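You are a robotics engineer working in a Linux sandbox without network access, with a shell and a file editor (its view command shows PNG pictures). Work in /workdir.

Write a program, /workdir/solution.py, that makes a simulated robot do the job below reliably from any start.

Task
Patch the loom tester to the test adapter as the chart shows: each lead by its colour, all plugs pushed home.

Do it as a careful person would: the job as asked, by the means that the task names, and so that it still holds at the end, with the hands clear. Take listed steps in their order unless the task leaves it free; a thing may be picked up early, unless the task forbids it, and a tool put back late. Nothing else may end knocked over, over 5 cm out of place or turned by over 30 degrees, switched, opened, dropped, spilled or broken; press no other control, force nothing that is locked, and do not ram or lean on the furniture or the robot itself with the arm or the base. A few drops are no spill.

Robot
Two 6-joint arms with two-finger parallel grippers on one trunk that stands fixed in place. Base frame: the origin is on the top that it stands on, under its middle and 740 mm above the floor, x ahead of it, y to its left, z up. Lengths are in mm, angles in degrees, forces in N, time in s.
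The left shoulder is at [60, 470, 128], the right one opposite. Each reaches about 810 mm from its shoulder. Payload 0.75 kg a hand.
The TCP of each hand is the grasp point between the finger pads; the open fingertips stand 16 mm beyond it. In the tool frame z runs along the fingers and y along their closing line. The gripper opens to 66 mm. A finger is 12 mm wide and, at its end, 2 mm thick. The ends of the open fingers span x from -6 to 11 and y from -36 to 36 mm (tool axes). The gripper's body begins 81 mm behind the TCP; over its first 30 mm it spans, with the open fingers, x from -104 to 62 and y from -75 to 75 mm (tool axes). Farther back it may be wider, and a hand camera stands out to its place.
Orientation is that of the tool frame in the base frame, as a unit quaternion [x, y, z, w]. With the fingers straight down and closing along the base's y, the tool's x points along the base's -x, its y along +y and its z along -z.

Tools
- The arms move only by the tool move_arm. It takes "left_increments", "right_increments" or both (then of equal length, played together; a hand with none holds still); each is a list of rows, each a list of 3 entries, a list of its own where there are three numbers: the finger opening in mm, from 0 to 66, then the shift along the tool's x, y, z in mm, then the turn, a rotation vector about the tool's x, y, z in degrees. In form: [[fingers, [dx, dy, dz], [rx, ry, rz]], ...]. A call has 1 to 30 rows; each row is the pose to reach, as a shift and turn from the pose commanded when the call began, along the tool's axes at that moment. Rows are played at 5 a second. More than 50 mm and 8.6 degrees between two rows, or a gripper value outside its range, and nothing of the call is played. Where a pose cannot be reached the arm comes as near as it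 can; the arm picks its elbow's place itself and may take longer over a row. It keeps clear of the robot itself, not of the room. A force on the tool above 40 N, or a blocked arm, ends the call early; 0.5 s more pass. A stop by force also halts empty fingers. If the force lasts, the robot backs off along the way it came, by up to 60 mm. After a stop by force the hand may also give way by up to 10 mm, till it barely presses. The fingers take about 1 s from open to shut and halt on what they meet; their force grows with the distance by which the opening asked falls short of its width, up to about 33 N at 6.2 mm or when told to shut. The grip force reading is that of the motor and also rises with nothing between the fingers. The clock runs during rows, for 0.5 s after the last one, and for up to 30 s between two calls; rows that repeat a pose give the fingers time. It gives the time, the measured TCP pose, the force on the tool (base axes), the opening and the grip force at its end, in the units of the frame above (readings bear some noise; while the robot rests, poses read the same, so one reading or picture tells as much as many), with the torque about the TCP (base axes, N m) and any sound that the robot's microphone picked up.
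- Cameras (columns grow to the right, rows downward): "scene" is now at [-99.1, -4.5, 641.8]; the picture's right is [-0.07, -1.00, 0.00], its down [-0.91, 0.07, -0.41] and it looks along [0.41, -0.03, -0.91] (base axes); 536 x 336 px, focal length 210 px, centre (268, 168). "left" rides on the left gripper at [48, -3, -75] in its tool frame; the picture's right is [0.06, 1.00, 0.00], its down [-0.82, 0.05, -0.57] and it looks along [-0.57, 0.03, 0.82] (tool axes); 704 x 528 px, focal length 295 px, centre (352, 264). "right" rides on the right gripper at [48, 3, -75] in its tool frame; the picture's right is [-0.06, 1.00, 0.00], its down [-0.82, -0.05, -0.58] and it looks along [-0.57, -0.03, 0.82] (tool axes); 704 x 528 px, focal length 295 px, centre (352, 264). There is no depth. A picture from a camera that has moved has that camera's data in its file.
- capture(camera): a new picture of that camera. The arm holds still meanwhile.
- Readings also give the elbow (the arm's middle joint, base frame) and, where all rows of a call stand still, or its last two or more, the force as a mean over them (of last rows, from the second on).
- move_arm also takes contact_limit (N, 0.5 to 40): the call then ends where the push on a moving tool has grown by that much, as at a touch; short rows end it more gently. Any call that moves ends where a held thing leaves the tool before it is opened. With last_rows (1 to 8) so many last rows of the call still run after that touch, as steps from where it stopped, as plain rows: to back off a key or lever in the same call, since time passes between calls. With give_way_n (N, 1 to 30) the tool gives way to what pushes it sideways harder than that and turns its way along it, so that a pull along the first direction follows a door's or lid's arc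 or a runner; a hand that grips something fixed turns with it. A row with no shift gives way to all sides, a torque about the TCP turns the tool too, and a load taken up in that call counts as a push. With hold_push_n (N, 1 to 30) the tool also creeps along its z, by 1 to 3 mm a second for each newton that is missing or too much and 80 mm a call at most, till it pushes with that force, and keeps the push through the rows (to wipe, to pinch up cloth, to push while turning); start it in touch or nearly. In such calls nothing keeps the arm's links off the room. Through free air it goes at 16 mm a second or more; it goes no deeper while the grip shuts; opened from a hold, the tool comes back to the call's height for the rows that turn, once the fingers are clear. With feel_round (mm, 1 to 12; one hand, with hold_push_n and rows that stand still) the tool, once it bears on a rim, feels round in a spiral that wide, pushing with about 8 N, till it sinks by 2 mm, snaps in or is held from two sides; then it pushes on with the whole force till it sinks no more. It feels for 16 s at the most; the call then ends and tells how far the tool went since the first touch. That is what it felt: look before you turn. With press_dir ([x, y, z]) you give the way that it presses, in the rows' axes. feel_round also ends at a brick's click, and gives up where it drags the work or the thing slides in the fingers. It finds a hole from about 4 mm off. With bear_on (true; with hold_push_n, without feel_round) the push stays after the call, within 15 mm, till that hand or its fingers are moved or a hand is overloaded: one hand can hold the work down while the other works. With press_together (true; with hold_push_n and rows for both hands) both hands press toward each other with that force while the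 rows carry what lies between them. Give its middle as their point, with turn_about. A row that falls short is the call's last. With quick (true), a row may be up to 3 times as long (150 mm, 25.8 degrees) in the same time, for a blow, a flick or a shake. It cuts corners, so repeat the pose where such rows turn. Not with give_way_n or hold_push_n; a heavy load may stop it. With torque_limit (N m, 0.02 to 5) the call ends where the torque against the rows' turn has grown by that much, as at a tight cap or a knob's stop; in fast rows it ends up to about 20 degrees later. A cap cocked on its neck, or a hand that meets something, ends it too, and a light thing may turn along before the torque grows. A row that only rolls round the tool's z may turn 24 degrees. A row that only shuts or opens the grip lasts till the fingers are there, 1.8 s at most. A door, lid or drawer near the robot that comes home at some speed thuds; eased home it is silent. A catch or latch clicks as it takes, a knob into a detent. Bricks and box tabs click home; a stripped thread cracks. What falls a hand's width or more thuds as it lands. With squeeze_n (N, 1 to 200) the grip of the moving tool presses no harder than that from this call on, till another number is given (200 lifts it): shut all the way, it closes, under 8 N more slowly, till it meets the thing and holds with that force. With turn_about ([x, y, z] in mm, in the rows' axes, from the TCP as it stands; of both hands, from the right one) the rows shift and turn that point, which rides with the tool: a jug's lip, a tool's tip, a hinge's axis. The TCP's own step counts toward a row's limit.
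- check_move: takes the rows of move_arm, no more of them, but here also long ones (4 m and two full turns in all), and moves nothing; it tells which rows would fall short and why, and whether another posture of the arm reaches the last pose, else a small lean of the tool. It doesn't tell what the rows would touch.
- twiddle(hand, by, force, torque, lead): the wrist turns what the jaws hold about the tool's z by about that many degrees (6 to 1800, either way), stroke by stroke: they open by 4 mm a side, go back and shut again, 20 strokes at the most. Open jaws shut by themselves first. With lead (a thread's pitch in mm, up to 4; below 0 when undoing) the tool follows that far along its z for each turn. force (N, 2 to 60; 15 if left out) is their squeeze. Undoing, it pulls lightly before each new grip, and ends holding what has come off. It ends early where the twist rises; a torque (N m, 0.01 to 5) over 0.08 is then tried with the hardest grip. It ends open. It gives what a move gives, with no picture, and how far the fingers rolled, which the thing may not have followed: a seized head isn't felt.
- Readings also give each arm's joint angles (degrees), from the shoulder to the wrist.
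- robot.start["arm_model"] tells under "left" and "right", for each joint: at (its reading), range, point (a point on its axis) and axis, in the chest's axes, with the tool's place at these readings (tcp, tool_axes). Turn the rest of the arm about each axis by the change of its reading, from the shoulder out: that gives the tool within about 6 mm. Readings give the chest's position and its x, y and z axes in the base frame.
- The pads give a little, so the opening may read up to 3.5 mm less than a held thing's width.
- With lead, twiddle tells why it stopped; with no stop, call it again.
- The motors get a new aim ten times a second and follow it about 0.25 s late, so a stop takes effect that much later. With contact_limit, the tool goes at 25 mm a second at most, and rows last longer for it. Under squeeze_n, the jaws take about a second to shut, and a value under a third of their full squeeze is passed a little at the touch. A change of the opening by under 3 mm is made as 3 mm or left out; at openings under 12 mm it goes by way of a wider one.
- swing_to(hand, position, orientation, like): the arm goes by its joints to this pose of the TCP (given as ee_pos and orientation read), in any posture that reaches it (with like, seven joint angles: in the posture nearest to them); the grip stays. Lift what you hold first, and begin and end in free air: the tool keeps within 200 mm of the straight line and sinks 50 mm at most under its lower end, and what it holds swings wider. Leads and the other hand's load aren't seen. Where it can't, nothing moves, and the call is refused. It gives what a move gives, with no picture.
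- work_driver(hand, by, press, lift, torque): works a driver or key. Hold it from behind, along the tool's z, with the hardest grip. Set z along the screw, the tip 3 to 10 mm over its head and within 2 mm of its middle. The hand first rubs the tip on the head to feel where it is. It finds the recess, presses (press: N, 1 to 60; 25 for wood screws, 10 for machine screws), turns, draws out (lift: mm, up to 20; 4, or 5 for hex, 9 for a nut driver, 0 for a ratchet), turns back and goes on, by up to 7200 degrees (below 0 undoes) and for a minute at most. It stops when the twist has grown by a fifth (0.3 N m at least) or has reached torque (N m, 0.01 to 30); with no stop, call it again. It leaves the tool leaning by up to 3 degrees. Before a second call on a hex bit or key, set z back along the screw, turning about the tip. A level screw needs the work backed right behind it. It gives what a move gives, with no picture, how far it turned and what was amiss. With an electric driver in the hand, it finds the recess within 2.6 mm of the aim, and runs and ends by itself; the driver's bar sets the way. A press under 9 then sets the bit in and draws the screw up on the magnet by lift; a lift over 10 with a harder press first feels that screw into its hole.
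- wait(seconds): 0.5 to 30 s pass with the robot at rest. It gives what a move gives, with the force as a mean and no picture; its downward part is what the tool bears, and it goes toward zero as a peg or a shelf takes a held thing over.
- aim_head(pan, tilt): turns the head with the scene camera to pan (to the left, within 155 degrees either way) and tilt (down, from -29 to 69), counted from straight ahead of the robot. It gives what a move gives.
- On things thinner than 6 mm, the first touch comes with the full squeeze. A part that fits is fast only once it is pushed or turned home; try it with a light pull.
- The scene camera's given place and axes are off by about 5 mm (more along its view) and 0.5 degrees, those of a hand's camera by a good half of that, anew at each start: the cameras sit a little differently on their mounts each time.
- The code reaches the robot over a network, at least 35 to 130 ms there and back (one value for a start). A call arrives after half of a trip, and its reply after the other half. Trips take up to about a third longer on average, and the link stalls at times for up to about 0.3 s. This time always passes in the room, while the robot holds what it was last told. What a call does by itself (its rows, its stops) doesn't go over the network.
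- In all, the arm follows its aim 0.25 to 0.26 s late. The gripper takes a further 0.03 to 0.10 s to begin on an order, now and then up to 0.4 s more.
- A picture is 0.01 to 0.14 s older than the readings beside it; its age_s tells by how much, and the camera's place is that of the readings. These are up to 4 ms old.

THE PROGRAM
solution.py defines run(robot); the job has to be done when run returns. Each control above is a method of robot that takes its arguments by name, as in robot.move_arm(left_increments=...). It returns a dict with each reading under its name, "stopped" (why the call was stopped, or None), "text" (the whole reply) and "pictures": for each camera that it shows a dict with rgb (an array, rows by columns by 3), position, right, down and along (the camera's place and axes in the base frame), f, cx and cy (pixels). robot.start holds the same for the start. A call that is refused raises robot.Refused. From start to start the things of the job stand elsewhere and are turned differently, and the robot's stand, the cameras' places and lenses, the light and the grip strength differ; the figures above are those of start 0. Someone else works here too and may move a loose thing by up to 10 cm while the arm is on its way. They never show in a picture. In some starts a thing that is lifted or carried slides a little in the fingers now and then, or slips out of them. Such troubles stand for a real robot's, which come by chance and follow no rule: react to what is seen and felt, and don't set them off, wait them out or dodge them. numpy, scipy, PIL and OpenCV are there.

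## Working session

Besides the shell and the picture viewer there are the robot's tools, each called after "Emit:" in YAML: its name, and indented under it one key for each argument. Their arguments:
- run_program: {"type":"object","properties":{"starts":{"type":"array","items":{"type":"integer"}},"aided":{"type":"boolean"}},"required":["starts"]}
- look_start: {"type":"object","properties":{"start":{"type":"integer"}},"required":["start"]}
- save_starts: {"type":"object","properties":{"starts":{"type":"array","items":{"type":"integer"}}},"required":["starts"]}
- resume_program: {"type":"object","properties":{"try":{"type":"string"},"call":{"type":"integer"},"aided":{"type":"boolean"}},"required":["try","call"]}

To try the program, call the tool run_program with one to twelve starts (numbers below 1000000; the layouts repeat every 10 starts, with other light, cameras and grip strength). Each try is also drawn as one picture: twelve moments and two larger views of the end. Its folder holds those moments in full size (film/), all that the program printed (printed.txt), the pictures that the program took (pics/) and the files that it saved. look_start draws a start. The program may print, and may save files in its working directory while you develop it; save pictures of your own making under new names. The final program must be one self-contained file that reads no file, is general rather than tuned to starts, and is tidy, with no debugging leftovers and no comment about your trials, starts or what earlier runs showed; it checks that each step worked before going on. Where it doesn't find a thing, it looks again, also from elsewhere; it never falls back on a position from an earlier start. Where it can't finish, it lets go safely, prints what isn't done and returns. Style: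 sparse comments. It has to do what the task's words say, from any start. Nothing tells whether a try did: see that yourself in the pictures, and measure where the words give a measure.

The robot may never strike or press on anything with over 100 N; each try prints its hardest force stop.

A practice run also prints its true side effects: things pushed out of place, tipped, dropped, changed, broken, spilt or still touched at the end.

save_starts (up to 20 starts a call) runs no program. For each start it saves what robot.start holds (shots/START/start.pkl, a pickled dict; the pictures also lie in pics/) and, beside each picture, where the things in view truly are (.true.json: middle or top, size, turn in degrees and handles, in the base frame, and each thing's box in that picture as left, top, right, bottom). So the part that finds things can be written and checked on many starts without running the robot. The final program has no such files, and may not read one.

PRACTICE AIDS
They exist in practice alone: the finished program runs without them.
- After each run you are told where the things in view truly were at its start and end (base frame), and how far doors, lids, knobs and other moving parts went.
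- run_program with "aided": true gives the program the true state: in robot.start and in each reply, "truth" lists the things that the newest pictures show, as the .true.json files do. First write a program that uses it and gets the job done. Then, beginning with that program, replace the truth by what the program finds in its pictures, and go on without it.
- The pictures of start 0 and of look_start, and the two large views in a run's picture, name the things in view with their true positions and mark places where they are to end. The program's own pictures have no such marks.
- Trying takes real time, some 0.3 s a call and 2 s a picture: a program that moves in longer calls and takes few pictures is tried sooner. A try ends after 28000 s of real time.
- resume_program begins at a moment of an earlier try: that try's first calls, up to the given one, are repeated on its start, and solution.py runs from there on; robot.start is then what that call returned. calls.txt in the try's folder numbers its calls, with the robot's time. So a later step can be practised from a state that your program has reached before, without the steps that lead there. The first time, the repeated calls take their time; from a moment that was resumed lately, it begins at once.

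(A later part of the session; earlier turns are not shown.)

```bash
cd /workdir/src && wc -l *.py && cat p1_geo.py p4_arm.py
```

```text
   57 dbg.py
    4 ed.py
   96 p1_geo.py
  244 p2_vis.py
  103 p3_chart.py
  241 p4_arm.py
  176 p5_grasp.py
  494 p6_job.py
   15 x_probe.py
 1430 total
"""Patch the loom tester to the test adapter as the chart shows."""
import itertools
import re

import cv2
import numpy as np
from scipy.optimize import least_squares, linear_sum_assignment
from scipy.spatial.transform import Rotation

COLOURS = ('red', 'yellow', 'green', 'blue', 'black')
LETTERS, DIGITS = 'ABCDE', '12345'
X, Y, Z = np.eye(3)

# Plug frame: x toward the pin. Each part is a profile of (x, radius).
PIN_TIP, BODY_FRONT, RADIUS = 29.0, 13.0, 6.5
PLUG_PARTS = (((29.1, 0.7), (27.5, 1.9), (13, 1.9)),
              ((13, 5.7), (12.2, 6.5), (-17, 6.5), (-20, 4.3)),
              ((-20, 4.3), (-31.2, 2.9)))

# Box frame: origin at the middle socket, x out of the face, z up.
SOCKET_HEIGHT = 45.0
SOCKETS = np.outer(40.0 * np.arange(-2, 3), Y)
RING_RADII = (7.7, 4.3)


# ---------------------------------------------------------------- geometry

def unit(v):
    v = np.asarray(v, float)
    return v / np.maximum(np.linalg.norm(v, axis=-1, keepdims=True), 1e-9)


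def ramp(x, a, b):
    return np.clip((x - a) / (b - a), 0, 1)


def rot(axis, degrees=1.0):
    return Rotation.from_rotvec(np.radians(degrees) * np.asarray(axis, float)).as_matrix()


def rotvec(R):
    return np.degrees(Rotation.from_matrix(R).as_rotvec())


def pose(p, R):
    T = np.eye(4)
    T[:3, :3], T[:3, 3] = R, p
    return T


def inverse(T):
    return pose(-T[:3, 3] @ T[:3, :3], T[:3, :3].T)


def on(T, points):
    return np.asarray(points) @ T[:3, :3].T + T[:3, 3]


def moved(T, shift):
    return pose(T[:3, 3] + shift, T[:3, :3])


def nudge(T, d):
    return pose(T[:3, 3] + d[:3], rot(d[3:6]) @ T[:3, :3])


def difference(A, B):
    return np.r_[B[:3, 3] - A[:3, 3], rotvec(B[:3, :3] @ A[:3, :3].T)]


def frame(centre, direction, up=Z):
    x = unit(direction)
    y = unit(np.cross(up, x))
    return pose(centre, np.c_[x, y, np.cross(x, y)])


def heading(F):
    return np.degrees(np.arctan2(F[1, 0], F[0, 0]))


def tool(yaw, pitch, roll=0.0):
    """Fingers down, leaning by pitch toward -x; then rolled about x and turned about z."""
    return rot(Z, yaw) @ np.diag([-1.0, 1, -1]) @ rot(X, roll) @ rot(Y, pitch)


def robust_step(residual, d, weight, sigma, scale):
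    """A few Gauss-Newton steps with Cauchy weights and a zero-mean prior."""
    for _ in range(4):
        r = residual(d)
        J = np.array([(residual(d + 0.01 * e) - r) / 0.01 for e in np.eye(len(d))]).T
        w = weight / (1 + (r / scale) ** 2)
        d = d - np.linalg.solve(J.T @ (J * w[:, None]) + np.diag(sigma ** -2),
                                J.T @ (w * r) + d / sigma ** 2)
    return d


# ---------------------------------------------------------------- arm

JOINTS = [0, 1, 3, 4, 5, 6]
# Where a joint comes to rest against its command, after turning up and after turning down.
FRICTION_LAG = np.array([[-0.2, 0, 0, -0.3, -0.5, -0.1], [0.2, 1.7, 0.7, 0, -0.1, 0.3]])
STIFFNESS = np.array([140.0, 250, 300, 85, 70, 15])  # N m per radian
WIDE = 66.0


class Trouble(Exception):
    """A step did not work; it may be tried again."""


class Arm:
    """Moves by joint angles, allowing for their calibrated offsets and their friction."""

    def __init__(self, robot, hand):
        self.robot, self.hand, self.side = robot, hand, 1 if hand == 'left' else -1
        model, chest = robot.start['arm_model'][hand], np.array(robot.start['chest position'])
        self.home, self.limits = np.array(model['at'])[JOINTS], np.array(model['range'])[JOINTS]
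        self.pivots, self.axes = np.array(model['point'])[JOINTS] + chest, unit(model['axis'])[JOINTS]
        self.home_pose = pose(model['tcp'] + chest, Rotation.from_matrix(np.transpose(model['tool_axes'])).as_matrix())
        self.offset, self.lag, self.opening = np.zeros(6), FRICTION_LAG.copy(), WIDE
        self.read(robot.start)
        self.aim = self.q.copy()
        self.given_mount = inverse(self.fk(self.q)) @ View(robot.start['pictures'][hand]).T
        self.mount = self.given_mount

    def fk(self, q, jacobian=False):
        T, axes, pivots = np.eye(4), [], []
        turns = Rotation.from_rotvec(np.radians(q - self.home)[:, None] * self.axes).as_matrix()
        for axis, pivot, R in zip(self.axes, self.pivots, turns):
            axes.append(T[:3, :3] @ axis)
            pivots.append(on(T, pivot))
            T = T @ pose(pivot - R @ pivot, R)
        T = T @ self.home_pose
        if not jacobian:
            return T
        return T, np.vstack([np.radians(np.cross(axes, T[:3, 3] - pivots)).T, np.transpose(axes)])

    def ik(self, T, q):
        for _ in range(60):
            now, J = self.fk(q, True)
            error = difference(now, T)
            if np.abs(error).max() < 1e-3:
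                break
            d = np.linalg.solve(J.T @ J + 1e-3 * np.eye(6), J.T @ error)
            q = q + d * min(1, 20 / (np.abs(d).max() + 1e-9))
        return q

    def solve(self, T, q):
        return self.ik(T, q + self.offset) - self.offset

    def reaches(self, T):
        q = self.solve(T, self.q)
        return (np.abs(difference(self.fk(q + self.offset), T)).max() < 0.1
                and (q > self.limits[:, 0] + 3).all() and (q < self.limits[:, 1] - 3).all())

    @property
    def T(self):
        return self.fk(self.q + self.offset)

    def read(self, reply):
        get = lambda name: np.array(reply[f'{self.hand}_{name}'])
        self.q = self.ik(pose(get('ee_pos'), Rotation.from_quat(get('orientation')).as_matrix()),
                         get('joint angles')[JOINTS])
        self.force, self.width = np.linalg.norm(get('contact_force')), float(get('gripper_width'))
        self.snapped = any('heard' in line and 'snap' in line for line in reply['text'].splitlines())

    def look(self):
        view = View(self.robot.capture(camera=self.hand)['pictures'][self.hand])
        view.q = self.q = self.ik(view.T @ inverse(self.given_mount), self.q)
        view.T = self.T @ self.mount
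        return view

    def swing(self, T):
        """An absolute move in free air; after it the commanded pose is known exactly."""
        aim = self.solve(T, self.q) - FRICTION_LAG.mean(0)
        C = self.fk(aim)
        reply = self.robot.swing_to(hand=self.hand, position=C[:3, 3].tolist(),
                                    orientation=Rotation.from_matrix(C[:3, :3]).as_quat().tolist(),
                                    like=np.insert(aim, 2, 0).tolist())
        self.aim, self.lag = aim, FRICTION_LAG.copy()
        self.read(reply)

    def rows(self, aims):
        back = inverse(self.fk(self.aim))
        return {f'{self.hand}_increments': [[self.opening, D[:3, 3].tolist(), rotvec(D[:3, :3]).tolist()]
                                            for D in (back @ self.fk(q) for q in aims)]}

    def play(self, aims):
        for i in range(0, len(aims), 30):
            reply = self.robot.move_arm(**self.rows(aims[i:i + 30]))
            self.read(reply)
            self.aim = aims[i:i + 30][-1]
            if reply['stopped']:
                self.aim = self.q - self.lag.mean(0)
                raise Trouble(f'the {self.hand} arm was stopped: {reply["stopped"]}')

    def allowed(self, goals):
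        """How many of these poses, in turn, the robot's guard against itself lets the arm reach."""
        aims, q = [], self.q
        for T in goals:
            q = self.solve(T, q)
            aims.append(q - FRICTION_LAG.mean(0))
        short = re.search(r'short: row (\d+)', self.robot.check_move(**self.rows(aims))['text'])
        return int(short.group(1)) - 1 if short else len(goals)

    def path(self, goals, step):
        """Joint angles along straight lines through the goals, or None where a joint's range ends."""
        path, A = [self.q], self.T
        for B in goals:
            d = difference(A, B)
            n = int(max(np.linalg.norm(d[:3]) / step, np.linalg.norm(d[3:]) / 6)) + 1
            for i in range(n):
                path.append(self.solve(nudge(A, d * (i + 1) / n), path[-1]))
            A = B
        path = np.array(path[1:])
        return path if ((path > self.limits[:, 0] - 1) & (path < self.limits[:, 1] + 1)).all() else None

    def go(self, *goals, step=40.0, learn=True):
        path = self.path(goals, step)
        if path is None:
            halfway = (self.T[:3, 3] + goals[0][:3, 3]) / 2
            path = self.path((pose(halfway, tool(-55 * self.side, 25)), *goals), step)
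        if path is None:
            raise Trouble(f'the {self.hand} arm cannot turn that way')
        start, turned_at, way, aims = self.q, self.q.copy(), np.zeros(6), []
        for q in path:
            turning = np.abs(q - turned_at) > 0.06
            way[turning], turned_at[turning] = np.sign(q - turned_at)[turning], q[turning]
            aims.append(q - np.where(way > 0, self.lag[0], np.where(way < 0, self.lag[1], self.lag.mean(0))))
        d = difference(self.fk(self.aim), self.fk(aims[0]))
        n = int(max(np.linalg.norm(d[:3]) / 45, np.linalg.norm(d[3:]) / 7.5)) + 1
        self.play([*np.linspace(self.aim, aims[0], n + 1)[1:-1], *aims, aims[-1]])
        if learn:
            for j in np.flatnonzero(way * ((np.abs(self.q - start) > 0.12) | (np.abs(self.q - path[-1]) > 0.1))):
                k = int(way[j] < 0)
                self.lag[k, j] += 0.6 * np.clip(self.q[j] - self.aim[j] - self.lag[k, j], -1.5, 1.5)

    def settle(self, T, tolerance=0.6, step=12.0):
        for _ in range(5):
            self.go(T, step=step)
            error = np.linalg.norm(self.T[:3, 3] - T[:3, 3])
            if error < tolerance:
                break
        note('settle', _, error) #D
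        if error > 4:
            raise Trouble(f'the {self.hand} arm does not get to its place')

    def press(self, T, point, force):
        """Hold the pose T while the soft joints exert this force at a point of the tool."""
        q = self.solve(T, self.q)
        J = self.fk(q + self.offset, True)[1]
        torque = (np.degrees(force @ J[:3]) + np.cross(T[:3, :3] @ point, force) @ J[3:]) / 1000
        way = ramp(np.linalg.solve(J, np.r_[unit(force), 0, 0, 0]), -0.02, 0.02)
        aim = q + np.degrees(torque / STIFFNESS) - way * self.lag[0] - (1 - way) * self.lag[1]
        self.play([*np.linspace(self.aim, aim, 3)[1:], aim, aim])

    def travel(self, T):
        self.go(T, learn=False)

    def fingers(self, opening):
        rows = 2 + int(abs(opening - self.width) / 13)
        self.opening = opening
        self.play([self.aim] * rows)

    def relax(self):
        self.go(self.T, learn=False)


# ---------------------------------------------------------------- calibration

FINGER_CORNERS = np.array([[9, -33, 15.8], [-0.9, -33, 15.8], [9, 33, 15.8], [-0.9, 33, 15.8]])
PLUG_ENDS = np.outer([PIN_TIP, -PIN_TIP], X)


def lying_plugs(view, low, high, colours):
    """Plugs on the table as (colour, frame, merit); a merit over 1.8 is a sure find."""
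    found = []
    for colour, F, score in find_plugs(view, low, high, colours):
        F, quality = fit_plug(view, F, (4, 4, 1, 8, 1.5))
        found.append((colour, F, score + quality))
    return found


def finger_corners(arm, views):
    """Pixels of the open fingertips' corners: what stays dark in all the views."""
    light = np.percentile([(v.img / v.table_grey()).mean(2) for v in views], 80, axis=0).astype('f4')
    corners = []
    for side in (-1, 1):
        origin = np.round(views[0].px(np.array([1.0, 33 * side, 16]), arm.given_mount)).astype(int) - 45
        part = cv2.resize(light[origin[1]:origin[1] + 90, origin[0]:origin[0] + 90], None,
                          fx=4, fy=4, interpolation=cv2.INTER_CUBIC)
        dark = cv2.morphologyEx((part < 0.58).astype('u1'), cv2.MORPH_OPEN, np.ones((3, 3), 'u1'))
        count, labels, stats, _ = cv2.connectedComponentsWithStats(dark)
        if count < 2:
            raise Trouble('the fingertips are not seen')
        points = (np.argwhere(labels == 1 + stats[1:, 4].argmax())[:, ::-1] + 0.5) / 4 - 0.5 + origin
        for direction in ([-0.5 * side, -0.86], [-side, 0.1]):
            reach = points @ direction
            corners.append(points[reach > reach.max() - 0.4].mean(0))
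    return np.array(corners)


def calibrate(arm, views):
    """Fit joint offsets, camera mount and box to the rings, plugs and fingertips seen; gives the box."""
    rows = [v for v in views if v.row is not None]
    if not rows:
        raise Trouble(f'no row of sockets is seen by the {arm.hand} hand')
    row = rows[0].hit(rows[0].row, SOCKET_HEIGHT * Z)
    tracks = {}
    for i, view in enumerate(views):
        for colour, F, ends in view.plugs:
            tracks.setdefault((colour, F[1, 3] > 0), []).append((i, F, ends))
    tracks = [t for t in tracks.values() if len(t) > 1]
    corners = finger_corners(arm, views)
    sigma = [1.0, 1.2, 1.2, 3, 2, 3, 4, 4, 4, 0.35, 0.35, 0.35]

    def residual(x):
        mount = nudge(arm.given_mount, x[6:12])
        cameras = [arm.fk(v.q + x[:6]) @ mount for v in views]
        sockets = on(box_frame(*x[12:15]), SOCKETS)
        out = [x[:12] / sigma, (views[0].px(FINGER_CORNERS, mount) - corners) / 0.6]
        out += [(v.px(sockets, T) - v.row) / 0.8 for v, T in zip(views, cameras) if v.row is not None]
        for track, (px, py, yaw) in zip(tracks, x[15:].reshape(-1, 3)):
            points = on(pose([px, py, RADIUS], rot(Z, yaw)), PLUG_ENDS)
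            out += [(views[i].px(points, cameras[i]) - ends) / 1.2 for i, _, ends in track]
        return np.concatenate([np.ravel(o) for o in out])

    start = np.r_[arm.offset, np.zeros(6), row[2, :2], heading(frame(row[2], row[4] - row[0])) - 90,
                  np.ravel([[*t[0][1][:2, 3], heading(t[0][1])] for t in tracks])]
    fit = least_squares(residual, start, loss='soft_l1', x_scale='jac', max_nfev=40)
    fit = least_squares(residual, fit.x, loss='cauchy', f_scale=2, x_scale='jac', max_nfev=20)
    arm.offset, arm.mount = fit.x[:6], nudge(arm.given_mount, fit.x[6:12])
    for view in views:
        view.T = arm.fk(view.q + arm.offset) @ arm.mount
    note('calib', fit.x[:15], len(rows), [len(t) for t in tracks], np.median(np.abs(fit.fun)), np.sort(np.abs(fit.fun))[-4:], fit.fun[12:20]) #D
    return box_frame(*fit.x[12:15])
```

```bash
cd /workdir/src && cat p5_grasp.py dbg.py build.sh ed.py
```

```text
# ---------------------------------------------------------------- grasp planning

PAD = np.array([3.0, 0, 13])
HELD_WIDTH = (9.8, 12.6)
MAP_CELL, MAP_HALF = 0.5, 230.0


def block(low, high):
    axes = [np.linspace(a, b, int((b - a) / 13) + 2) for a, b in zip(low, high)]
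    return np.array([p for p in itertools.product(*axes) if np.any(np.equal(p, low) | np.equal(p, high))])


HAND_BODY = np.vstack([block((-20, -75, -111), (20, 75, -81)), block((35, -13, -95), (62, 13, -64)),
                       block((-104, -24, -135), (-30, 24, -81)), block((-30, -30, -180), (30, 30, -111))])


def finger_points(opening, heights=(0, 8, 16, 26, 36, 48, 62, 80)):
    return np.array([(x, side * (opening / 2 + 2 + min(0.5 * h, 22)), 16 - h)
                     for h in heights for side in (-1, 1)
                     for x in np.linspace(max(-1.5 - 0.45 * h, -28), min(9.5 + 0.35 * h, 28), 5)])


class Grasp:
    """A way to take a lying plug: along is the place on its axis, floor the fingertips' height."""

    def __init__(self, pitch, roll, skew, along, opening, floor):
        self.pitch, self.roll, self.skew = pitch, roll, skew
        self.along, self.opening, self.floor = along, opening, floor
        self.for_plugging = pitch >= 25 and -10 <= along <= 1 and floor == 0 and abs(skew) < 90
        self.cost = (20 * (not self.for_plugging) + 5 * (floor > 0) + 0.15 * abs(roll) + 0.3 * abs(along + 3)
                     + {30: 0, 25: 1.5}.get(pitch, 0) + 0.3 * min(abs(skew), 20)
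                     + {24: 0, 20: 0.7, 17: 2}[opening])

    def pose(self, F, opening=None):
        """The tool pose, and the shift by which it rises 1 mm with the plug between the fingers."""
        R = tool(heading(F) - 180 + self.skew, self.pitch, self.roll)
        up = Z - R[2, 1] * R[:, 1]
        up /= up[2]
        T = pose(np.r_[on(F, self.along * X)[:2], RADIUS] - R @ PAD, R)
        lowest = on(T, finger_points(opening or self.opening, (0,)))[:, 2].min()
        return moved(T, up * (self.floor - lowest)), up

    def held(self, F):
        """The plug's frame in the tool's, once the fingers have shut."""
        T, up = self.pose(F, 11.5)
        centre = np.r_[on(F, self.along * X)[:2], RADIUS]
        axis = unit(np.cross(Z, T[:3, 1]))
        axis *= np.sign(axis @ F[:3, 0])
        return inverse(T) @ frame(centre - self.along * axis, axis, up)


GRASPS = [Grasp(*g) for g in itertools.product(
    (30, 25, 10, 0), (0, 8, -8, 15, -15, 22, -22, 29, -29), (0, 8, -8, 16, -16, 180),
    (-3, 1, -7, -10, 7, -14), (24, 20, 17), (0, 3.5))
    if g[4] >= 17 + 0.37 * (abs(g[2]) % 180) and not (g[5] and g[1])]
PLAIN_GRASP = Grasp(30, 0, 0, -3, 24, 0)


class Clutter:
    """What lies around a plug, mapped on the table in the plug's frame."""

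    def __init__(self, view, F, colour):
        steps = np.arange(-MAP_HALF, MAP_HALF, MAP_CELL)
        self.frame = pose([*F[:2, 3], 2], rot(Z, heading(F)))
        uv = view.px(on(self.frame, grid(steps, steps, 0)))
        masks = view.masks(dark=0.25)
        other = sample(np.max([masks[c] for c in COLOURS if c != colour], 0), uv)
        own = sample(masks[colour], uv)
        own[np.ix_(steps < 16, np.abs(steps) < 9)] = 0
        other[np.ix_((steps > 12) & (steps < 32), np.abs(steps) < 4)] = 0
        self.sums = cv2.integral(((np.maximum(other, own) > 0.5) | ~view.inside(uv)).astype('u1'))

    def area(self, x0, x1, y0, y1):
        a, b, c, d = (int((v + MAP_HALF) / MAP_CELL) for v in (x0, x1, y0, y1))
        return (self.sums[b, d] - self.sums[a, d] - self.sums[b, c] + self.sums[a, c]) * MAP_CELL ** 2

    def under_fingers(self, grasp):
        x0, x1, y = grasp.along - 9, grasp.along + 8, grasp.opening / 2 + 2
        across, inner, outer = (self.area(x0, x1, -w, w) for w in (5.5, y, y + 2))
        if grasp.floor:
            return across + 0.1 * inner
        return 1.5 * inner + 0.4 * (outer - inner)


class Panel:
    """One box with its sockets, and the arm that serves it."""

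    def __init__(self, arm):
        self.arm, self.box, self.labels = arm, None, ''
        self.socket = {}
        self.lying = {}
        self.seated, self.home = set(), set()
        self.reach_checks = {}

    def pending(self):
        return [c for c in COLOURS if c not in self.seated]

    def free_sockets(self):
        return [self.socket[c] for c in self.pending()]

    def clearance(self, points):
        p = on(inverse(self.box), points)
        d = np.abs(p - [-70, 0, 2]) - [70, 106, 47]
        gaps = [np.linalg.norm(np.maximum(d, 0), axis=-1) + np.minimum(d.max(-1), 0)]
        for colour in self.seated:
            d = p - SOCKETS[self.socket[colour]]
            d[..., 0] -= np.clip(d[..., 0], 0, 55)
            gaps.append(np.linalg.norm(d, axis=-1) - RADIUS)
        gaps.append(self.from_base(points) - np.interp(points[..., 2], (20, 80), (100, 72)))
        return min(g.min() for g in gaps)

    def from_base(self, points):
        return np.linalg.norm(points[..., :2] - self.arm.pivots[0, :2], axis=-1)

    def overreach(self, colour):
        """How far a plug that lies too near the arm's own base has to be drawn in."""
        F = self.lying.get(colour)
        if F is None or self.from_base(F[:3, 3]) > 240:
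            return 0
        key = tuple(np.round(F[:2, 3] / 5))
        if key not in self.reach_checks:
            pulls = np.arange(160, -11, -10)
            inward = unit(F[:3, 0] * [1, 1, 0])
            count = self.arm.allowed([PLAIN_GRASP.pose(moved(F, -d * inward))[0] for d in pulls])
            self.reach_checks[key] = 0 if count == len(pulls) else pulls[count] + 35
            note('overreach', colour, F[:2, 3], self.reach_checks[key]) #D
        return self.reach_checks[key]

    def plan_grasp(self, F, clutter, failed, to_move):
        def first_cost(g):
            alike = sum(g.for_plugging == f.for_plugging for f in failed)
            same = sum((g.along, g.floor) == (f.along, f.floor) for f in failed)
            return (g.cost + clutter.under_fingers(g) + 9 * alike + 6 * same
                    + 20 * (to_move and g.for_plugging))

        fingers = {w: finger_points(w) for w in (24, 20, 17)}
        best, best_cost, keep_out = None, np.inf, 0
        for cost, i in sorted((first_cost(g), i) for i, g in enumerate(GRASPS)):
            if cost >= best_cost:
                break
            grasp = GRASPS[i]
            T, up = grasp.pose(F)
            rise = np.outer((0, 15, 30, 55), up)[:, None]
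            room = min(self.clearance(on(T, fingers[grasp.opening]) + rise) + 4,
                       self.clearance(on(T, HAND_BODY) + rise),
                       self.clearance(on(T @ grasp.held(F), PLUG_ENDS)) + 5)
            cost += 0.3 * np.clip(14 - room, 0, 6) + 8 * max(8 - room, 0)
            distance = self.from_base(on(T, -60 * Z))
            if cost >= best_cost or room < 1 or distance < keep_out or not self.arm.reaches(T):
                continue
            if distance < 230 and self.arm.allowed([moved(T, up * h) for h in (95, 45, 20, -2)]) < 4:
                keep_out = distance + 3
                continue
            best, best_cost = grasp, cost
            best_room = room #D
        if best is None:
            raise Trouble('there is no room to take the plug')
        note('grasp', vars(best), best_cost, best_room, clutter.under_fingers(best)) #D
        return best

    def free_place(self, clutter, pull):
        """The shift that takes a plug to a clear spot nearby, or so far ahead of it."""
        options = []
        for along, aside in itertools.product((pull, pull + 15) if pull else (-20, 0, 20), range(-70, 71, 5)):
            place = on(clutter.frame, [along, aside, 0])
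            out, across, _ = on(inverse(self.box), place)
            cost = (0.3 * abs(aside) + 0.6 * abs(along) + 40 * (np.hypot(along, aside) < 10)
                    + 0.3 * clutter.area(along - 20, along + 14, aside - 15, aside + 15)
                    + 0.03 * clutter.area(along - 32, along + 32, aside - 22, aside + 22)
                    + 2 * max(85 - out, 0) * ramp(abs(across), 190, 130)
                    + 2 * max(200 - self.from_base(place), 0))
            options.append((cost, along, aside))
        note('place', min(options)) #D
        return clutter.frame[:3, :3] @ [*min(options)[1:], 0]



import pickle, time, traceback
np.set_printoptions(suppress=True, linewidth=220, precision=1)
LOG = []; STATE = {'n': 0, 'truth': None, 't': 0}
def fmt(a):
    if isinstance(a, (float, np.floating)): return f'{a:.2f}'
    if isinstance(a, dict): return '{' + ' '.join(f'{k}:{fmt(v)}' for k, v in a.items()) + '}'
    if isinstance(a, (list, tuple)): return '(' + ' '.join(fmt(v) for v in a) + ')'
    return str(a)
def note(*a):
    print(f'[{STATE["n"]}#{STATE.get("pic")}]', *map(fmt, a))
    if a[0] in ('aimed', 'inhand', 'near', 'shut') and STATE['truth'] and STATE.get('colour'):
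        for t in STATE['truth']:
            if t['name'] == STATE['colour'] + ' plug' and t['centre'][1] * STATE['side'] > 0: print('      truth', t['centre'], t['tilt'])
    if a[0] == '=== next': STATE['colour'] = a[2]; STATE['side'] = 1 if a[1] == 'left' else -1
class Spy:
    def __init__(s, r): s._r = r; s.start = r.start; s.Refused = r.Refused
    def __getattr__(s, name):
        f = getattr(s._r, name)
        def call(**k):
            STATE['n'] += 1; STATE['pic'] = STATE.get('pic', -1) + (name == 'capture')
            r = f(**k)
            if r.get('truth'): STATE['truth'] = r['truth']
            if 'left_contact_force' in r: STATE['F'] = {h: np.array(r[h + '_contact_force']) for h in ('left', 'right')}
            STATE['t'] = r.get('time_s', STATE['t'])
            for l in r.get('text', '').split('\n'):
                if any(w in l for w in ('heard', 'short', 'stop', 'reach', 'clear')) and name != 'check_move' and 'so far' not in l: print(f'   [{STATE["n"]}] {name}:', l[:110])
            return r
        return call
_look = Arm.look
def look(self):
    v = _look(self)
    LOG.append(dict(n=STATE['n'], hand=self.hand, who=traceback.extract_stack()[-2].name + '/' + traceback.extract_stack()[-3].name, T=v.T.copy(), q=v.q, tool=self.T, f=v.f, centre=v.centre, truth=STATE['truth'], colour=STATE.get('colour'), width=self.width))
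    return v
Arm.look = look
_press = Arm.press
def press(self, T, point, force):
    _press(self, T, point, force)
    LOG.append(dict(fn='press', n=STATE['n'], hand=self.hand, T=T, point=point, force=force, aim=self.aim.copy(), q=self.q.copy(), off=self.offset, F=STATE['F'][self.hand], snap=self.snapped, J=self.fk(self.q + self.offset, True)[1]))
Arm.press = press
def spy_on(name):
    f = globals()[name]
    def g(*a, **k):
        keep = [x.copy() if isinstance(x, np.ndarray) else x if isinstance(x, (str, int, float)) or isinstance(x, (list, tuple)) and all(isinstance(y, int) for y in x) else None for x in a]
        e = dict(fn=name, n=STATE['n'], args=keep); LOG.append(e)
        r = f(*a, **k); e['result'] = r
        return r
    globals()[name] = g
for _n in ('plug_in_hand', 'fit_box', 'push', 'calibrate'): spy_on(_n)
_run = run
def run(robot):
    t = time.process_time()
    try: _run(Spy(robot))
    except Exception: traceback.print_exc(); print(traceback.format_exc())
    pickle.dump(LOG, open('log.pkl', 'wb'))
    print('calls', STATE['n'], 'robot s', STATE['t'], 'cpu', round(time.process_time() - t))
    print(' ' * 2600)
#!/bin/bash
cd /workdir/src
if [ "$1" = final ]; then cat p[1-9]_*.py | grep -v '#D$' > ../solution.py; else cat p[1-9]_*.py dbg.py $2 > ../solution.py; fi
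python -c "import ast;ast.parse(open('/workdir/solution.py').read())" && wc -l ../solution.py
def sub(f,a,b,n=1):
    s=open(f).read(); assert a in s,(f,a); open(f,'w').write(s.replace(a,b) if n==0 else s.replace(a,b,n))
def cut(f,a,b,new):
    s=open(f).read(); i=s.index(a); j=s.index(b,i) if b else len(s); open(f,'w').write(s[:i]+new+s[j:])
```

```bash
cd /workdir/src && cat p6_job.py
```

```text
# ---------------------------------------------------------------- the job

SAFE_HEIGHT = 115.0
CARRY_HEIGHT = 75.0
CABLE_LENGTH = 540.0
PIN_LENGTH = PIN_TIP - BODY_FRONT


def facing(box, socket, gap):
    """Frame of a plug whose pin ends this far in front of a socket."""
    return frame(on(box, SOCKETS[socket] + (PIN_TIP + gap) * X), -box[:3, 0])


def rise(arm):
    T = arm.T
    if T[2, 3] < SAFE_HEIGHT - 10:
        up = Z - T[2, 1] * T[:3, 1]
        arm.go(moved(T, up / up[2] * (SAFE_HEIGHT - T[2, 3])), step=25, learn=False)


def view_from(arm, x, y, z, yaw, pitch):
    """A picture with the fingers open; y and yaw are mirrored for the right arm."""
    arm.opening = WIDE
    arm.travel(pose([x, arm.side * y, z], tool(arm.side * yaw, pitch)))
    if arm.width < WIDE - 2:
        arm.fingers(WIDE)
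    return arm.look()


def parking(arm):
    return pose([280, arm.side * 330, 200], tool(-45 * arm.side, 30))


def table_area(arm, view):
    y = view.T[1, 3]
    return (80, y - 260), (370, y + 260)


SURVEY = ((225, 200, 170, 0, 35), (270, 280, 170, 0, 30), (250, 250, 150, -90, 30),
          (280, 360, 130, -90, 30), (230, 300, 115, -90, 30))
MORE_SURVEY = ((260, 120, 190, 0, 35), (310, 200, 190, 0, 30), (200, 140, 160, -60, 25), (290, 140, 150, -90, 20),
               (250, 380, 190, -45, 25))


def set_up(panel):
    """Calibrate the arm, find its box and read the labels."""
    arm, views = panel.arm, []

    def add(*place):
        view = view_from(arm, *place)
        view.row = find_socket_row(view)
        view.plugs = []
        for colour, F, score in find_plugs(view, *table_area(arm, view), COLOURS):
            if score > 1.13:
                F, quality = fit_plug(view, F, (5, 5, 25, 10, 4))
                if quality > 0.65:
                    view.plugs.append((colour, F, view.px(on(F, PLUG_ENDS))))
        views.append(view)

    for place in SURVEY:
        add(*place)
    for place in MORE_SURVEY:
        if all(v.row is None for v in views):
            add(*place)
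    box = calibrate(arm, views)
    for out, aside, height, pitch in ((120, 20, 110, 50), (80, -20, 80, 30), (110, 0, 130, 35), (100, 10, 100, 40)):
        if sum(v.row is not None for v in views) < 3:
            x, y, _ = on(box, [out, arm.side * aside, 0])
            add(x, arm.side * y, height, arm.side * heading(box), pitch)
    rise(arm)
    panel.box = calibrate(arm, views)
    panel.labels, match = max((read_socket_labels(v, panel.box) for v in views if v.row is not None),
                              key=lambda reading: reading[1])
    note('labels', panel.labels, match) #D
    if match < 0.55:
        raise Trouble(f'the labels of the {arm.hand} box cannot be read')
    for view in views:
        note_plugs(panel, view)


def chart_links(panels):
    for x, y, z, yaw, pitch in ((270, 100, 250, 15, 76), (250, 200, 260, 25, 74), (270, 20, 260, 5, 76),
                                (240, 150, 320, 15, 66), (300, 280, 280, 35, 76)):
        for panel in panels:
            arm = panel.arm
            try:
                arm.swing(pose([x, arm.side * y, z], tool(arm.side * yaw, pitch)))
            except arm.robot.Refused:
                continue
            arm.fingers(WIDE)
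            links = read_chart(arm.look())
            arm.swing(parking(arm))
            if links:
                return links
    raise Trouble('the chart cannot be read')


def note_plugs(panel, view, sought=None, area=None):
    """Update where the loose plugs of this side lie; gives the merit of each one seen."""
    merits = {}
    for colour, F, merit in lying_plugs(view, *(area or table_area(panel.arm, view)), panel.pending()):
        if merit > merits.get(colour, 1.35 if colour == sought else 1.8) and panel.arm.side * F[1, 3] > -40:
            panel.lying[colour], merits[colour] = F, merit
    note('plugs', {c: (*panel.lying[c][:2, 3], heading(panel.lying[c]), m) for c, m in merits.items()}) #D
    return merits


def search(panel, colour):
    doubtful = []
    for place in SURVEY + MORE_SURVEY:
        view = view_from(panel.arm, *place)
        merit = note_plugs(panel, view, colour).get(colour, 0)
        if merit > 1.7:
            return
        if merit:
            doubtful.append((merit, panel.lying[colour]))
    if not doubtful:
        panel.lying.pop(colour, None)
        raise Trouble(f'the {colour} plug is not found')
    panel.lying[colour] = max(doubtful, key=lambda d: d[0])[1]


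def hover(panel, colour):
    """Look straight down on a loose plug; gives that view."""
    arm = panel.arm
    for attempt in range(5):
        if colour not in panel.lying:
            search(panel, colour)
        F = panel.lying[colour]
        yaw = (arm.side * (heading(F) - 180) + 200) % 360 - 200
        yaw -= 180 * (yaw > 90)
        x, y, _ = F[:3, 3] + 15 * rot(Z, arm.side * yaw)[:, 0]
        view = view_from(arm, x, arm.side * y, SAFE_HEIGHT, yaw, 25)
        seen = note_plugs(panel, view, colour, (F[:2, 3] - 130, F[:2, 3] + 130))
        if colour not in seen:
            del panel.lying[colour]
            continue
        d = difference(F, panel.lying[colour])
        if np.linalg.norm(d[:2]) < 20 and abs(d[5]) < 30:
            return view
    raise Trouble(f'the {colour} plug is not seen from close by')


def take(panel, colour, grasp):
    """Shut the fingers on a lying plug and lift it a little; gives its frame in the tool's."""
    arm, F = panel.arm, panel.lying[colour]
    T, up = grasp.pose(F)
    arm.opening = grasp.opening
    arm.go(moved(T, up * 95))
    arm.settle(moved(T, up * 20), tolerance=1.5, step=20)
    near, quality = fit_plug(arm.look(), F, (3, 3, 1, 4, 1.5), reaches=(8, 5, 3, 2))
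    note('near', difference(F, near), quality) #D
    if quality < 0.35 or np.linalg.norm(near[:2, 3] - F[:2, 3]) > 6:
        raise Trouble(f'the {colour} plug is not where it was')
    T, up = grasp.pose(near)
    arm.settle(moved(T, up * 7), tolerance=0.8, step=6)
    arm.go(T, step=3, learn=False)
    note('down', difference(T, arm.T)) #D
    arm.opening = 14.0
    T = grasp.pose(near, 11.5)[0]
    arm.go(moved(T, -1.5 * up * (grasp.floor == 0)), learn=False)
    arm.fingers(0.0)
    arm.fingers(0.0)
    note('shut', difference(T, arm.T), arm.width) #D
    if not HELD_WIDTH[0] < arm.width < HELD_WIDTH[1]:
        raise Trouble(f'the fingers did not shut on the {colour} plug alone')
    return grasp.held(near), up


def check_grip(arm):
    if not HELD_WIDTH[0] < arm.width < HELD_WIDTH[1]:
        raise Trouble('the plug has slipped from the fingers')


def let_go(arm):
    arm.relax()
    arm.fingers(20.0)
    rise(arm)


def move_aside(panel, colour, shift, up):
    arm, T = panel.arm, panel.arm.T
    arm.go(moved(T, 14 * up), moved(T, shift + 14 * Z), moved(T, shift + Z), step=10, learn=False)
    let_go(arm)
    panel.lying[colour] = moved(panel.lying[colour], shift)


def put_down(panel, colour, held):
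    """Lay a held plug on the table, well in front of the box."""
    arm = panel.arm
    plug = arm.T @ held
    out, across, _ = on(inverse(panel.box), plug[:3, 3])
    shift = panel.box[:3, 0] * max(120 - out, 0)
    arm.go(moved(arm.T, panel.box[:3, 0] * max(50 - out, 0)), step=10, learn=False)
    place = frame(np.r_[(plug[:3, 3] + shift)[:2], RADIUS], rot(Z, 180 - 70 * arm.side)[:, 0])
    T = place @ inverse(held)
    T = moved(T, Z * (3 - min(on(T, np.vstack([finger_points(12), HAND_BODY]))[:, 2].min(), 0)))
    arm.go(moved(arm.T, 25 * Z), moved(T, 60 * Z), T, step=15, learn=False)
    let_go(arm)
    panel.lying[colour] = place


def plug_in_hand(arm, view, held):
    """Where the held plug really is; it may have slid or tipped in the fingers."""
    F = arm.T @ held
    F = frame(F[:3, 3], F[:3, 0])
    pad = on(inverse(held), PAD)[0]
    hidden = (pad - 8, pad + 7)
    best, quality = fit_plug(view, F, (2, 1, 0.1, 2, 0.3), reaches=(6, 4, 2, 2), hidden=hidden)
    note('inhand', inverse(F)[:3] @ best[:, 3], difference(F, best)[3:], quality) #D
    note('inhand free', [(inverse(F)[:3] @ b[:, 3], difference(F, b)[3:], q) for b, q in [fit_plug(view, best, (5, 2, 5, 3, 10), reaches=(2, 2), hidden=hidden)]]) #D
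    if quality < 0.6:
        for along, tilt in itertools.product((0, -5, 5, -10, 10), (0, -15, 15)):
            other, q = fit_plug(view, shift_plug(F, np.array([along, 0, 0, 0, tilt])), (4, 1, 3, 2, 10),
                                reaches=(7, 4, 2, 2), hidden=(hidden[0] - along, hidden[1] - along))
            if q > quality + 0.1:
                best, quality = other, q
        note('inhand wide', inverse(F)[:3] @ best[:, 3], difference(F, best)[3:], quality) #D
    if quality < 0.4:
        raise Trouble('the plug is not seen in the fingers')
    return inverse(arm.T) @ best


def line_up(panel, colour, held):
    """Bring the pin in front of its socket by eye; gives the box and the plug as seen from there."""
    arm, box, socket = panel.arm, panel.box, panel.socket[colour]
    free = [k for k in panel.free_sockets() if abs(k - socket) <= 2]
    for _ in range(4):
        goal = facing(box, socket, 17) @ inverse(held)
        arm.settle(goal, tolerance=1.5)
        check_grip(arm)
        view = arm.look()
        held = plug_in_hand(arm, view, held)
        pitch = np.degrees(np.arctan2(held[2, 0], held[0, 0]))
        if not (17 < pitch < 40 and -15 < on(inverse(held), PAD)[0] < 5):
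            raise Trouble('the plug sits badly in the fingers')
        seen, share = fit_box(view, panel.box, free)
        note('rings', difference(panel.box, seen), on(seen, SOCKETS[socket]) - on(panel.box, SOCKETS[socket]), share, 'pitch', pitch) #D
        if share.max() > 0.4:
            box = seen
        d = difference(goal, facing(box, socket, 17) @ inverse(held))
        if np.linalg.norm(d[:3]) < 4 and np.linalg.norm(d[3:]) < 4:
            break
    return box, held


def pin_place(arm, box, socket, held):
    """The pin's tip from the mouth of the socket; x is below zero inside it."""
    return on(inverse(box) @ arm.T @ held, PIN_TIP * X) - SOCKETS[socket]


def enter(arm, box, socket, held):
    """Slide the pin in gently; whether it found the hole."""
    for depth in (5, 9, 13):
        arm.go(facing(box, socket, -depth) @ inverse(held), step=4, learn=False)
        tip = pin_place(arm, box, socket, held)
        note('enter', depth, tip, arm.force) #D
        if arm.snapped or tip[0] < -4.5:
            return True
        if depth >= 9 and tip[0] > -3:
            break
    return False


def push(arm, box, socket, held):
    """Push along the pin with growing force; whether the plug snapped home."""
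    for force in (6, 10, 13, 16, 18, 20, 22, 24, 26, 28, 30, 32):
        if arm.snapped:
            break
        tip = pin_place(arm, box, socket, held)
        if arm.force > 37 or tip[0] < -PIN_LENGTH - 4:
            break
        goal = facing(box, socket, tip[0] - 1) @ inverse(held)
        arm.press(goal, held[:3, 3], -force * box[:3, 0])
        note('push', force, pin_place(arm, box, socket, held), difference(goal, arm.T)[3:], STATE['F'][arm.hand], arm.snapped) #D
    return arm.snapped


def plug_in(panel, colour, held):
    arm, socket = panel.arm, panel.socket[colour]
    box, held = line_up(panel, colour, held)
    for aside, lift in ((0, 0), (0, 3), (0, -3), (0, 6), (0, -6), (3, 0), (-3, 0)):
        aimed = moved(box, box[:3, :3] @ [0, aside, lift])
        arm.settle(facing(aimed, socket, 4) @ inverse(held), step=6)
        check_grip(arm)
        note('aimed', aside, lift, (arm.T @ held)[:3, 3]) #D
        if enter(arm, aimed, socket, held):
            return push(arm, box, socket, held)
        arm.go(facing(aimed, socket, 6) @ inverse(held), step=6, learn=False)
    raise Trouble(f'the {colour} plug does not find its socket')


def standing_out(panel, view, colour):
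    """How far a plug stands out of its socket, or None where it is not there."""
    socket, mask = panel.socket[colour], view.masks()[colour]
    fits = [fit_plug(view, facing(panel.box, socket, out - PIN_LENGTH), (3, 1.5, 1.5, 3, 3),
                     reaches=(4, 3, 2, 2), hidden=(10, 40)) for out in (0, 4, 8, 12)]
    F, quality = max(fits, key=lambda fit: fit[1])
    body = on(F, grid(np.arange(-16, 10.0), np.arange(-3, 3.1), 4))
    share = sample(mask, view.px(body)).mean()
    out = on(inverse(panel.box), F[:3, 3]) - SOCKETS[socket] - BODY_FRONT * X
    note('seat', colour, out, quality, share) #D
    return out[0] if quality > 0.4 and share > 0.4 and abs(out[1]) < 5 else None


def inspect(panel, colour):
    """Look at a socket from above, from several places if the plug is not seen in it."""
    arm = panel.arm
    for out, aside in ((75, 0), (95, 20), (60, -20)):
        x, y, _ = on(panel.box, SOCKETS[panel.socket[colour]] + [out, aside, 0])
        view = view_from(arm, x, arm.side * y, SAFE_HEIGHT, arm.side * heading(panel.box), 30)
        gap = standing_out(panel, view, colour)
        if gap is not None:
            break
    note_plugs(panel, view)
    return gap


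def push_again(panel, colour, gap):
    """Take a plug that stands out of its socket by the back of its body and push it home."""
    arm, socket = panel.arm, panel.socket[colour]
    F = facing(panel.box, socket, gap - PIN_LENGTH)
    lying = moved(F, (RADIUS - F[2, 3]) * Z)
    held = Grasp(30, 0, 0, -10, 20, 0).held(lying)
    T = F @ inverse(held)
    arm.opening = 20.0
    arm.go(moved(T, 55 * Z))
    arm.settle(moved(T, 12 * Z))
    arm.settle(T, step=5)
    arm.fingers(0.0)
    arm.fingers(0.0)
    check_grip(arm)
    snapped = push(arm, panel.box, socket, held)
    let_go(arm)
    return snapped


def confirm(panel, colour, snapped):
    """See that a plug is home, and push it again where it is not."""
    panel.seated.add(colour)
    panel.home.discard(colour)
    for pushes in range(4):
        gap = inspect(panel, colour)
        if gap is None:
            panel.seated.remove(colour)
            raise Trouble('it is not in its socket')
        if gap < (2.5 if snapped else 1.0) and (snapped or pushes):
            panel.home.add(colour)
            return
        if pushes < 3:
            snapped = push_again(panel, colour, max(gap, 0))
    raise Trouble('it does not go home')


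def shaded(panel, colour):
    """Loose plugs that would lie under this one once it is in."""
    near = lambda p: p[0] < 70 and abs(p[1]) < 55
    return [c for c in panel.pending() if c != colour and c in panel.lying
            and near(on(inverse(panel.box), panel.lying[c][:3, 3]) - SOCKETS[panel.socket[colour]])]


def handle(panel, colour, failed, to_move=False, pull=0):
    """One go at a loose plug: plug it in, or else lay it where it is easier to take."""
    arm = panel.arm
    view = hover(panel, colour)
    arm.swing(arm.T)
    clutter = Clutter(view, panel.lying[colour], colour)
    grasp = panel.plan_grasp(panel.lying[colour], clutter, failed, to_move)
    failed.append(grasp)
    held, up = take(panel, colour, grasp)
    if to_move or not grasp.for_plugging:
        move_aside(panel, colour, panel.free_place(clutter, pull), up)
        failed.clear()
        return
    failed.pop()
    try:
        lifted = moved(arm.T, up * (CARRY_HEIGHT - RADIUS))
        out = on(inverse(panel.box), (lifted @ held)[:3, 3])[0]
        clear = moved(lifted, panel.box[:3, 0] * max(60 - out, 0))
        above = moved(facing(panel.box, panel.socket[colour], 30) @ inverse(held), (CARRY_HEIGHT - SOCKET_HEIGHT) * Z)
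        arm.go(lifted, clear, step=15, learn=False)
        check_grip(arm)
        arm.go(above, step=25)
        check_grip(arm)
        snapped = plug_in(panel, colour, held)
    except Trouble:
        if HELD_WIDTH[0] < arm.width:
            put_down(panel, colour, held)
        else:
            del panel.lying[colour]
        raise
    let_go(arm)
    del panel.lying[colour]
    confirm(panel, colour, snapped)


def urgency(panel, other, colour):
    """Cost of plugging this end next: it should neither bury loose plugs nor drag its other end."""
    socket = on(panel.box, SOCKETS[panel.socket[colour]])
    if colour not in other.seated and other.overreach(colour):
        return -100 + panel.lying.get(colour, panel.box)[0, 3] / -20
    cost = 100 * len(shaded(panel, colour)) + 60 * (panel.overreach(colour) > 0)
    cost += 8 * sum(abs(F[1, 3]) < abs(socket[1]) + 20 for c, F in panel.lying.items() if c != colour)
    if colour in panel.lying:
        out, across, _ = on(inverse(panel.box), panel.lying[colour][:3, 3])
        cost += out / 20 - 30 * (out < 70 and abs(across) < 160)
    if colour in other.seated:
        cost -= 20
    elif colour in other.lying:
        span = np.linalg.norm(on(other.lying[colour], -PIN_TIP * X) - socket - 70 * panel.box[:3, 0])
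        cost += max(span + 60 - CABLE_LENGTH, 0) / 5
    return cost


def recover(arm):
    try:
        arm.opening = max(arm.width + 4, 20.0) if arm.width < 30 else arm.opening
        arm.play([arm.aim] * 3)
        rise(arm)
        arm.swing(arm.T)
    except (Trouble, arm.robot.Refused) as trouble:
        print(trouble)


def patch(panels):
    tries = {(p, c): 0 for p in panels for c in COLOURS}
    failed = {key: [] for key in tries}
    checks, active = 0, None
    while True:
        options = [(urgency(p, o, c) + 12 * tries[p, c], i, c) for i, (p, o) in enumerate((panels, panels[::-1]))
                   for c in p.pending() if tries[p, c] < 10]
        note('options', sorted(options)[:4]) #D
        if not options:
            checks += 1
            if checks > 3 or final_check(panels):
                return
            continue
        _, i, colour = min(options)
        panel, other = panels[i], panels[1 - i]
        pull = 0 if colour in other.seated or tries[panel, colour] > 4 else other.overreach(colour)
        blockers = [c for c in shaded(panel, colour) if tries[panel, c] < 4 and not pull]
        colour = blockers[0] if blockers else colour
        tries[panel, colour] += 1
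        note('=== next', panel.arm.hand, colour, blockers, pull) #D
        try:
            if active not in (None, panel):
                active.arm.travel(parking(active.arm))
            active = panel
            handle(panel, colour, failed[panel, colour], bool(blockers or pull), pull)
            if pull:
                other.lying[colour] = moved(other.lying[colour], -pull * other.lying[colour][:3, 0])
        except (Trouble, panel.arm.robot.Refused) as trouble:
            print(f'{colour} plug, {panel.arm.hand} side: {trouble}')
            recover(panel.arm)


def final_check(panels):
    """Whether all plugs that went in are still home."""
    good = True
    for panel in panels:
        panel.arm.travel(parking(panel.arm))
    for panel in panels:
        for colour in sorted(panel.seated, key=panel.socket.get):
            try:
                confirm(panel, colour, colour in panel.home)
            except (Trouble, panel.arm.robot.Refused) as trouble:
                print(f'{colour} plug, {panel.arm.hand} side: {trouble}')
                recover(panel.arm)
                good = False
        panel.arm.travel(parking(panel.arm))
    return good


def run(robot):
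    panels = [Panel(Arm(robot, hand)) for hand in ('left', 'right')]
    try:
        for panel in panels:
            panel.arm.swing(parking(panel.arm))
        links = chart_links(panels)
        print('Chart:', ', '.join(f'{a} {colour} {b}' for colour, (a, b) in links.items()))
        for panel in panels:
            set_up(panel)
            panel.arm.travel(parking(panel.arm))
            panel.socket = {c: panel.labels.index(name) for c in COLOURS for name in links[c] if name in panel.labels}
        if set(panels[0].labels) == set(panels[1].labels):
            raise Trouble('the tester and the adapter cannot be told apart')
        patch(panels)
    except (Trouble, robot.Refused) as trouble:
        print('Giving up:', trouble)
        for panel in panels:
            recover(panel.arm)
    missing = [f'{colour} ({panel.arm.hand} box)' for panel in panels for colour in COLOURS
               if colour not in panel.home]
    print('Not plugged in: ' + ', '.join(missing) if missing else 'All ten plugs are home.')
```

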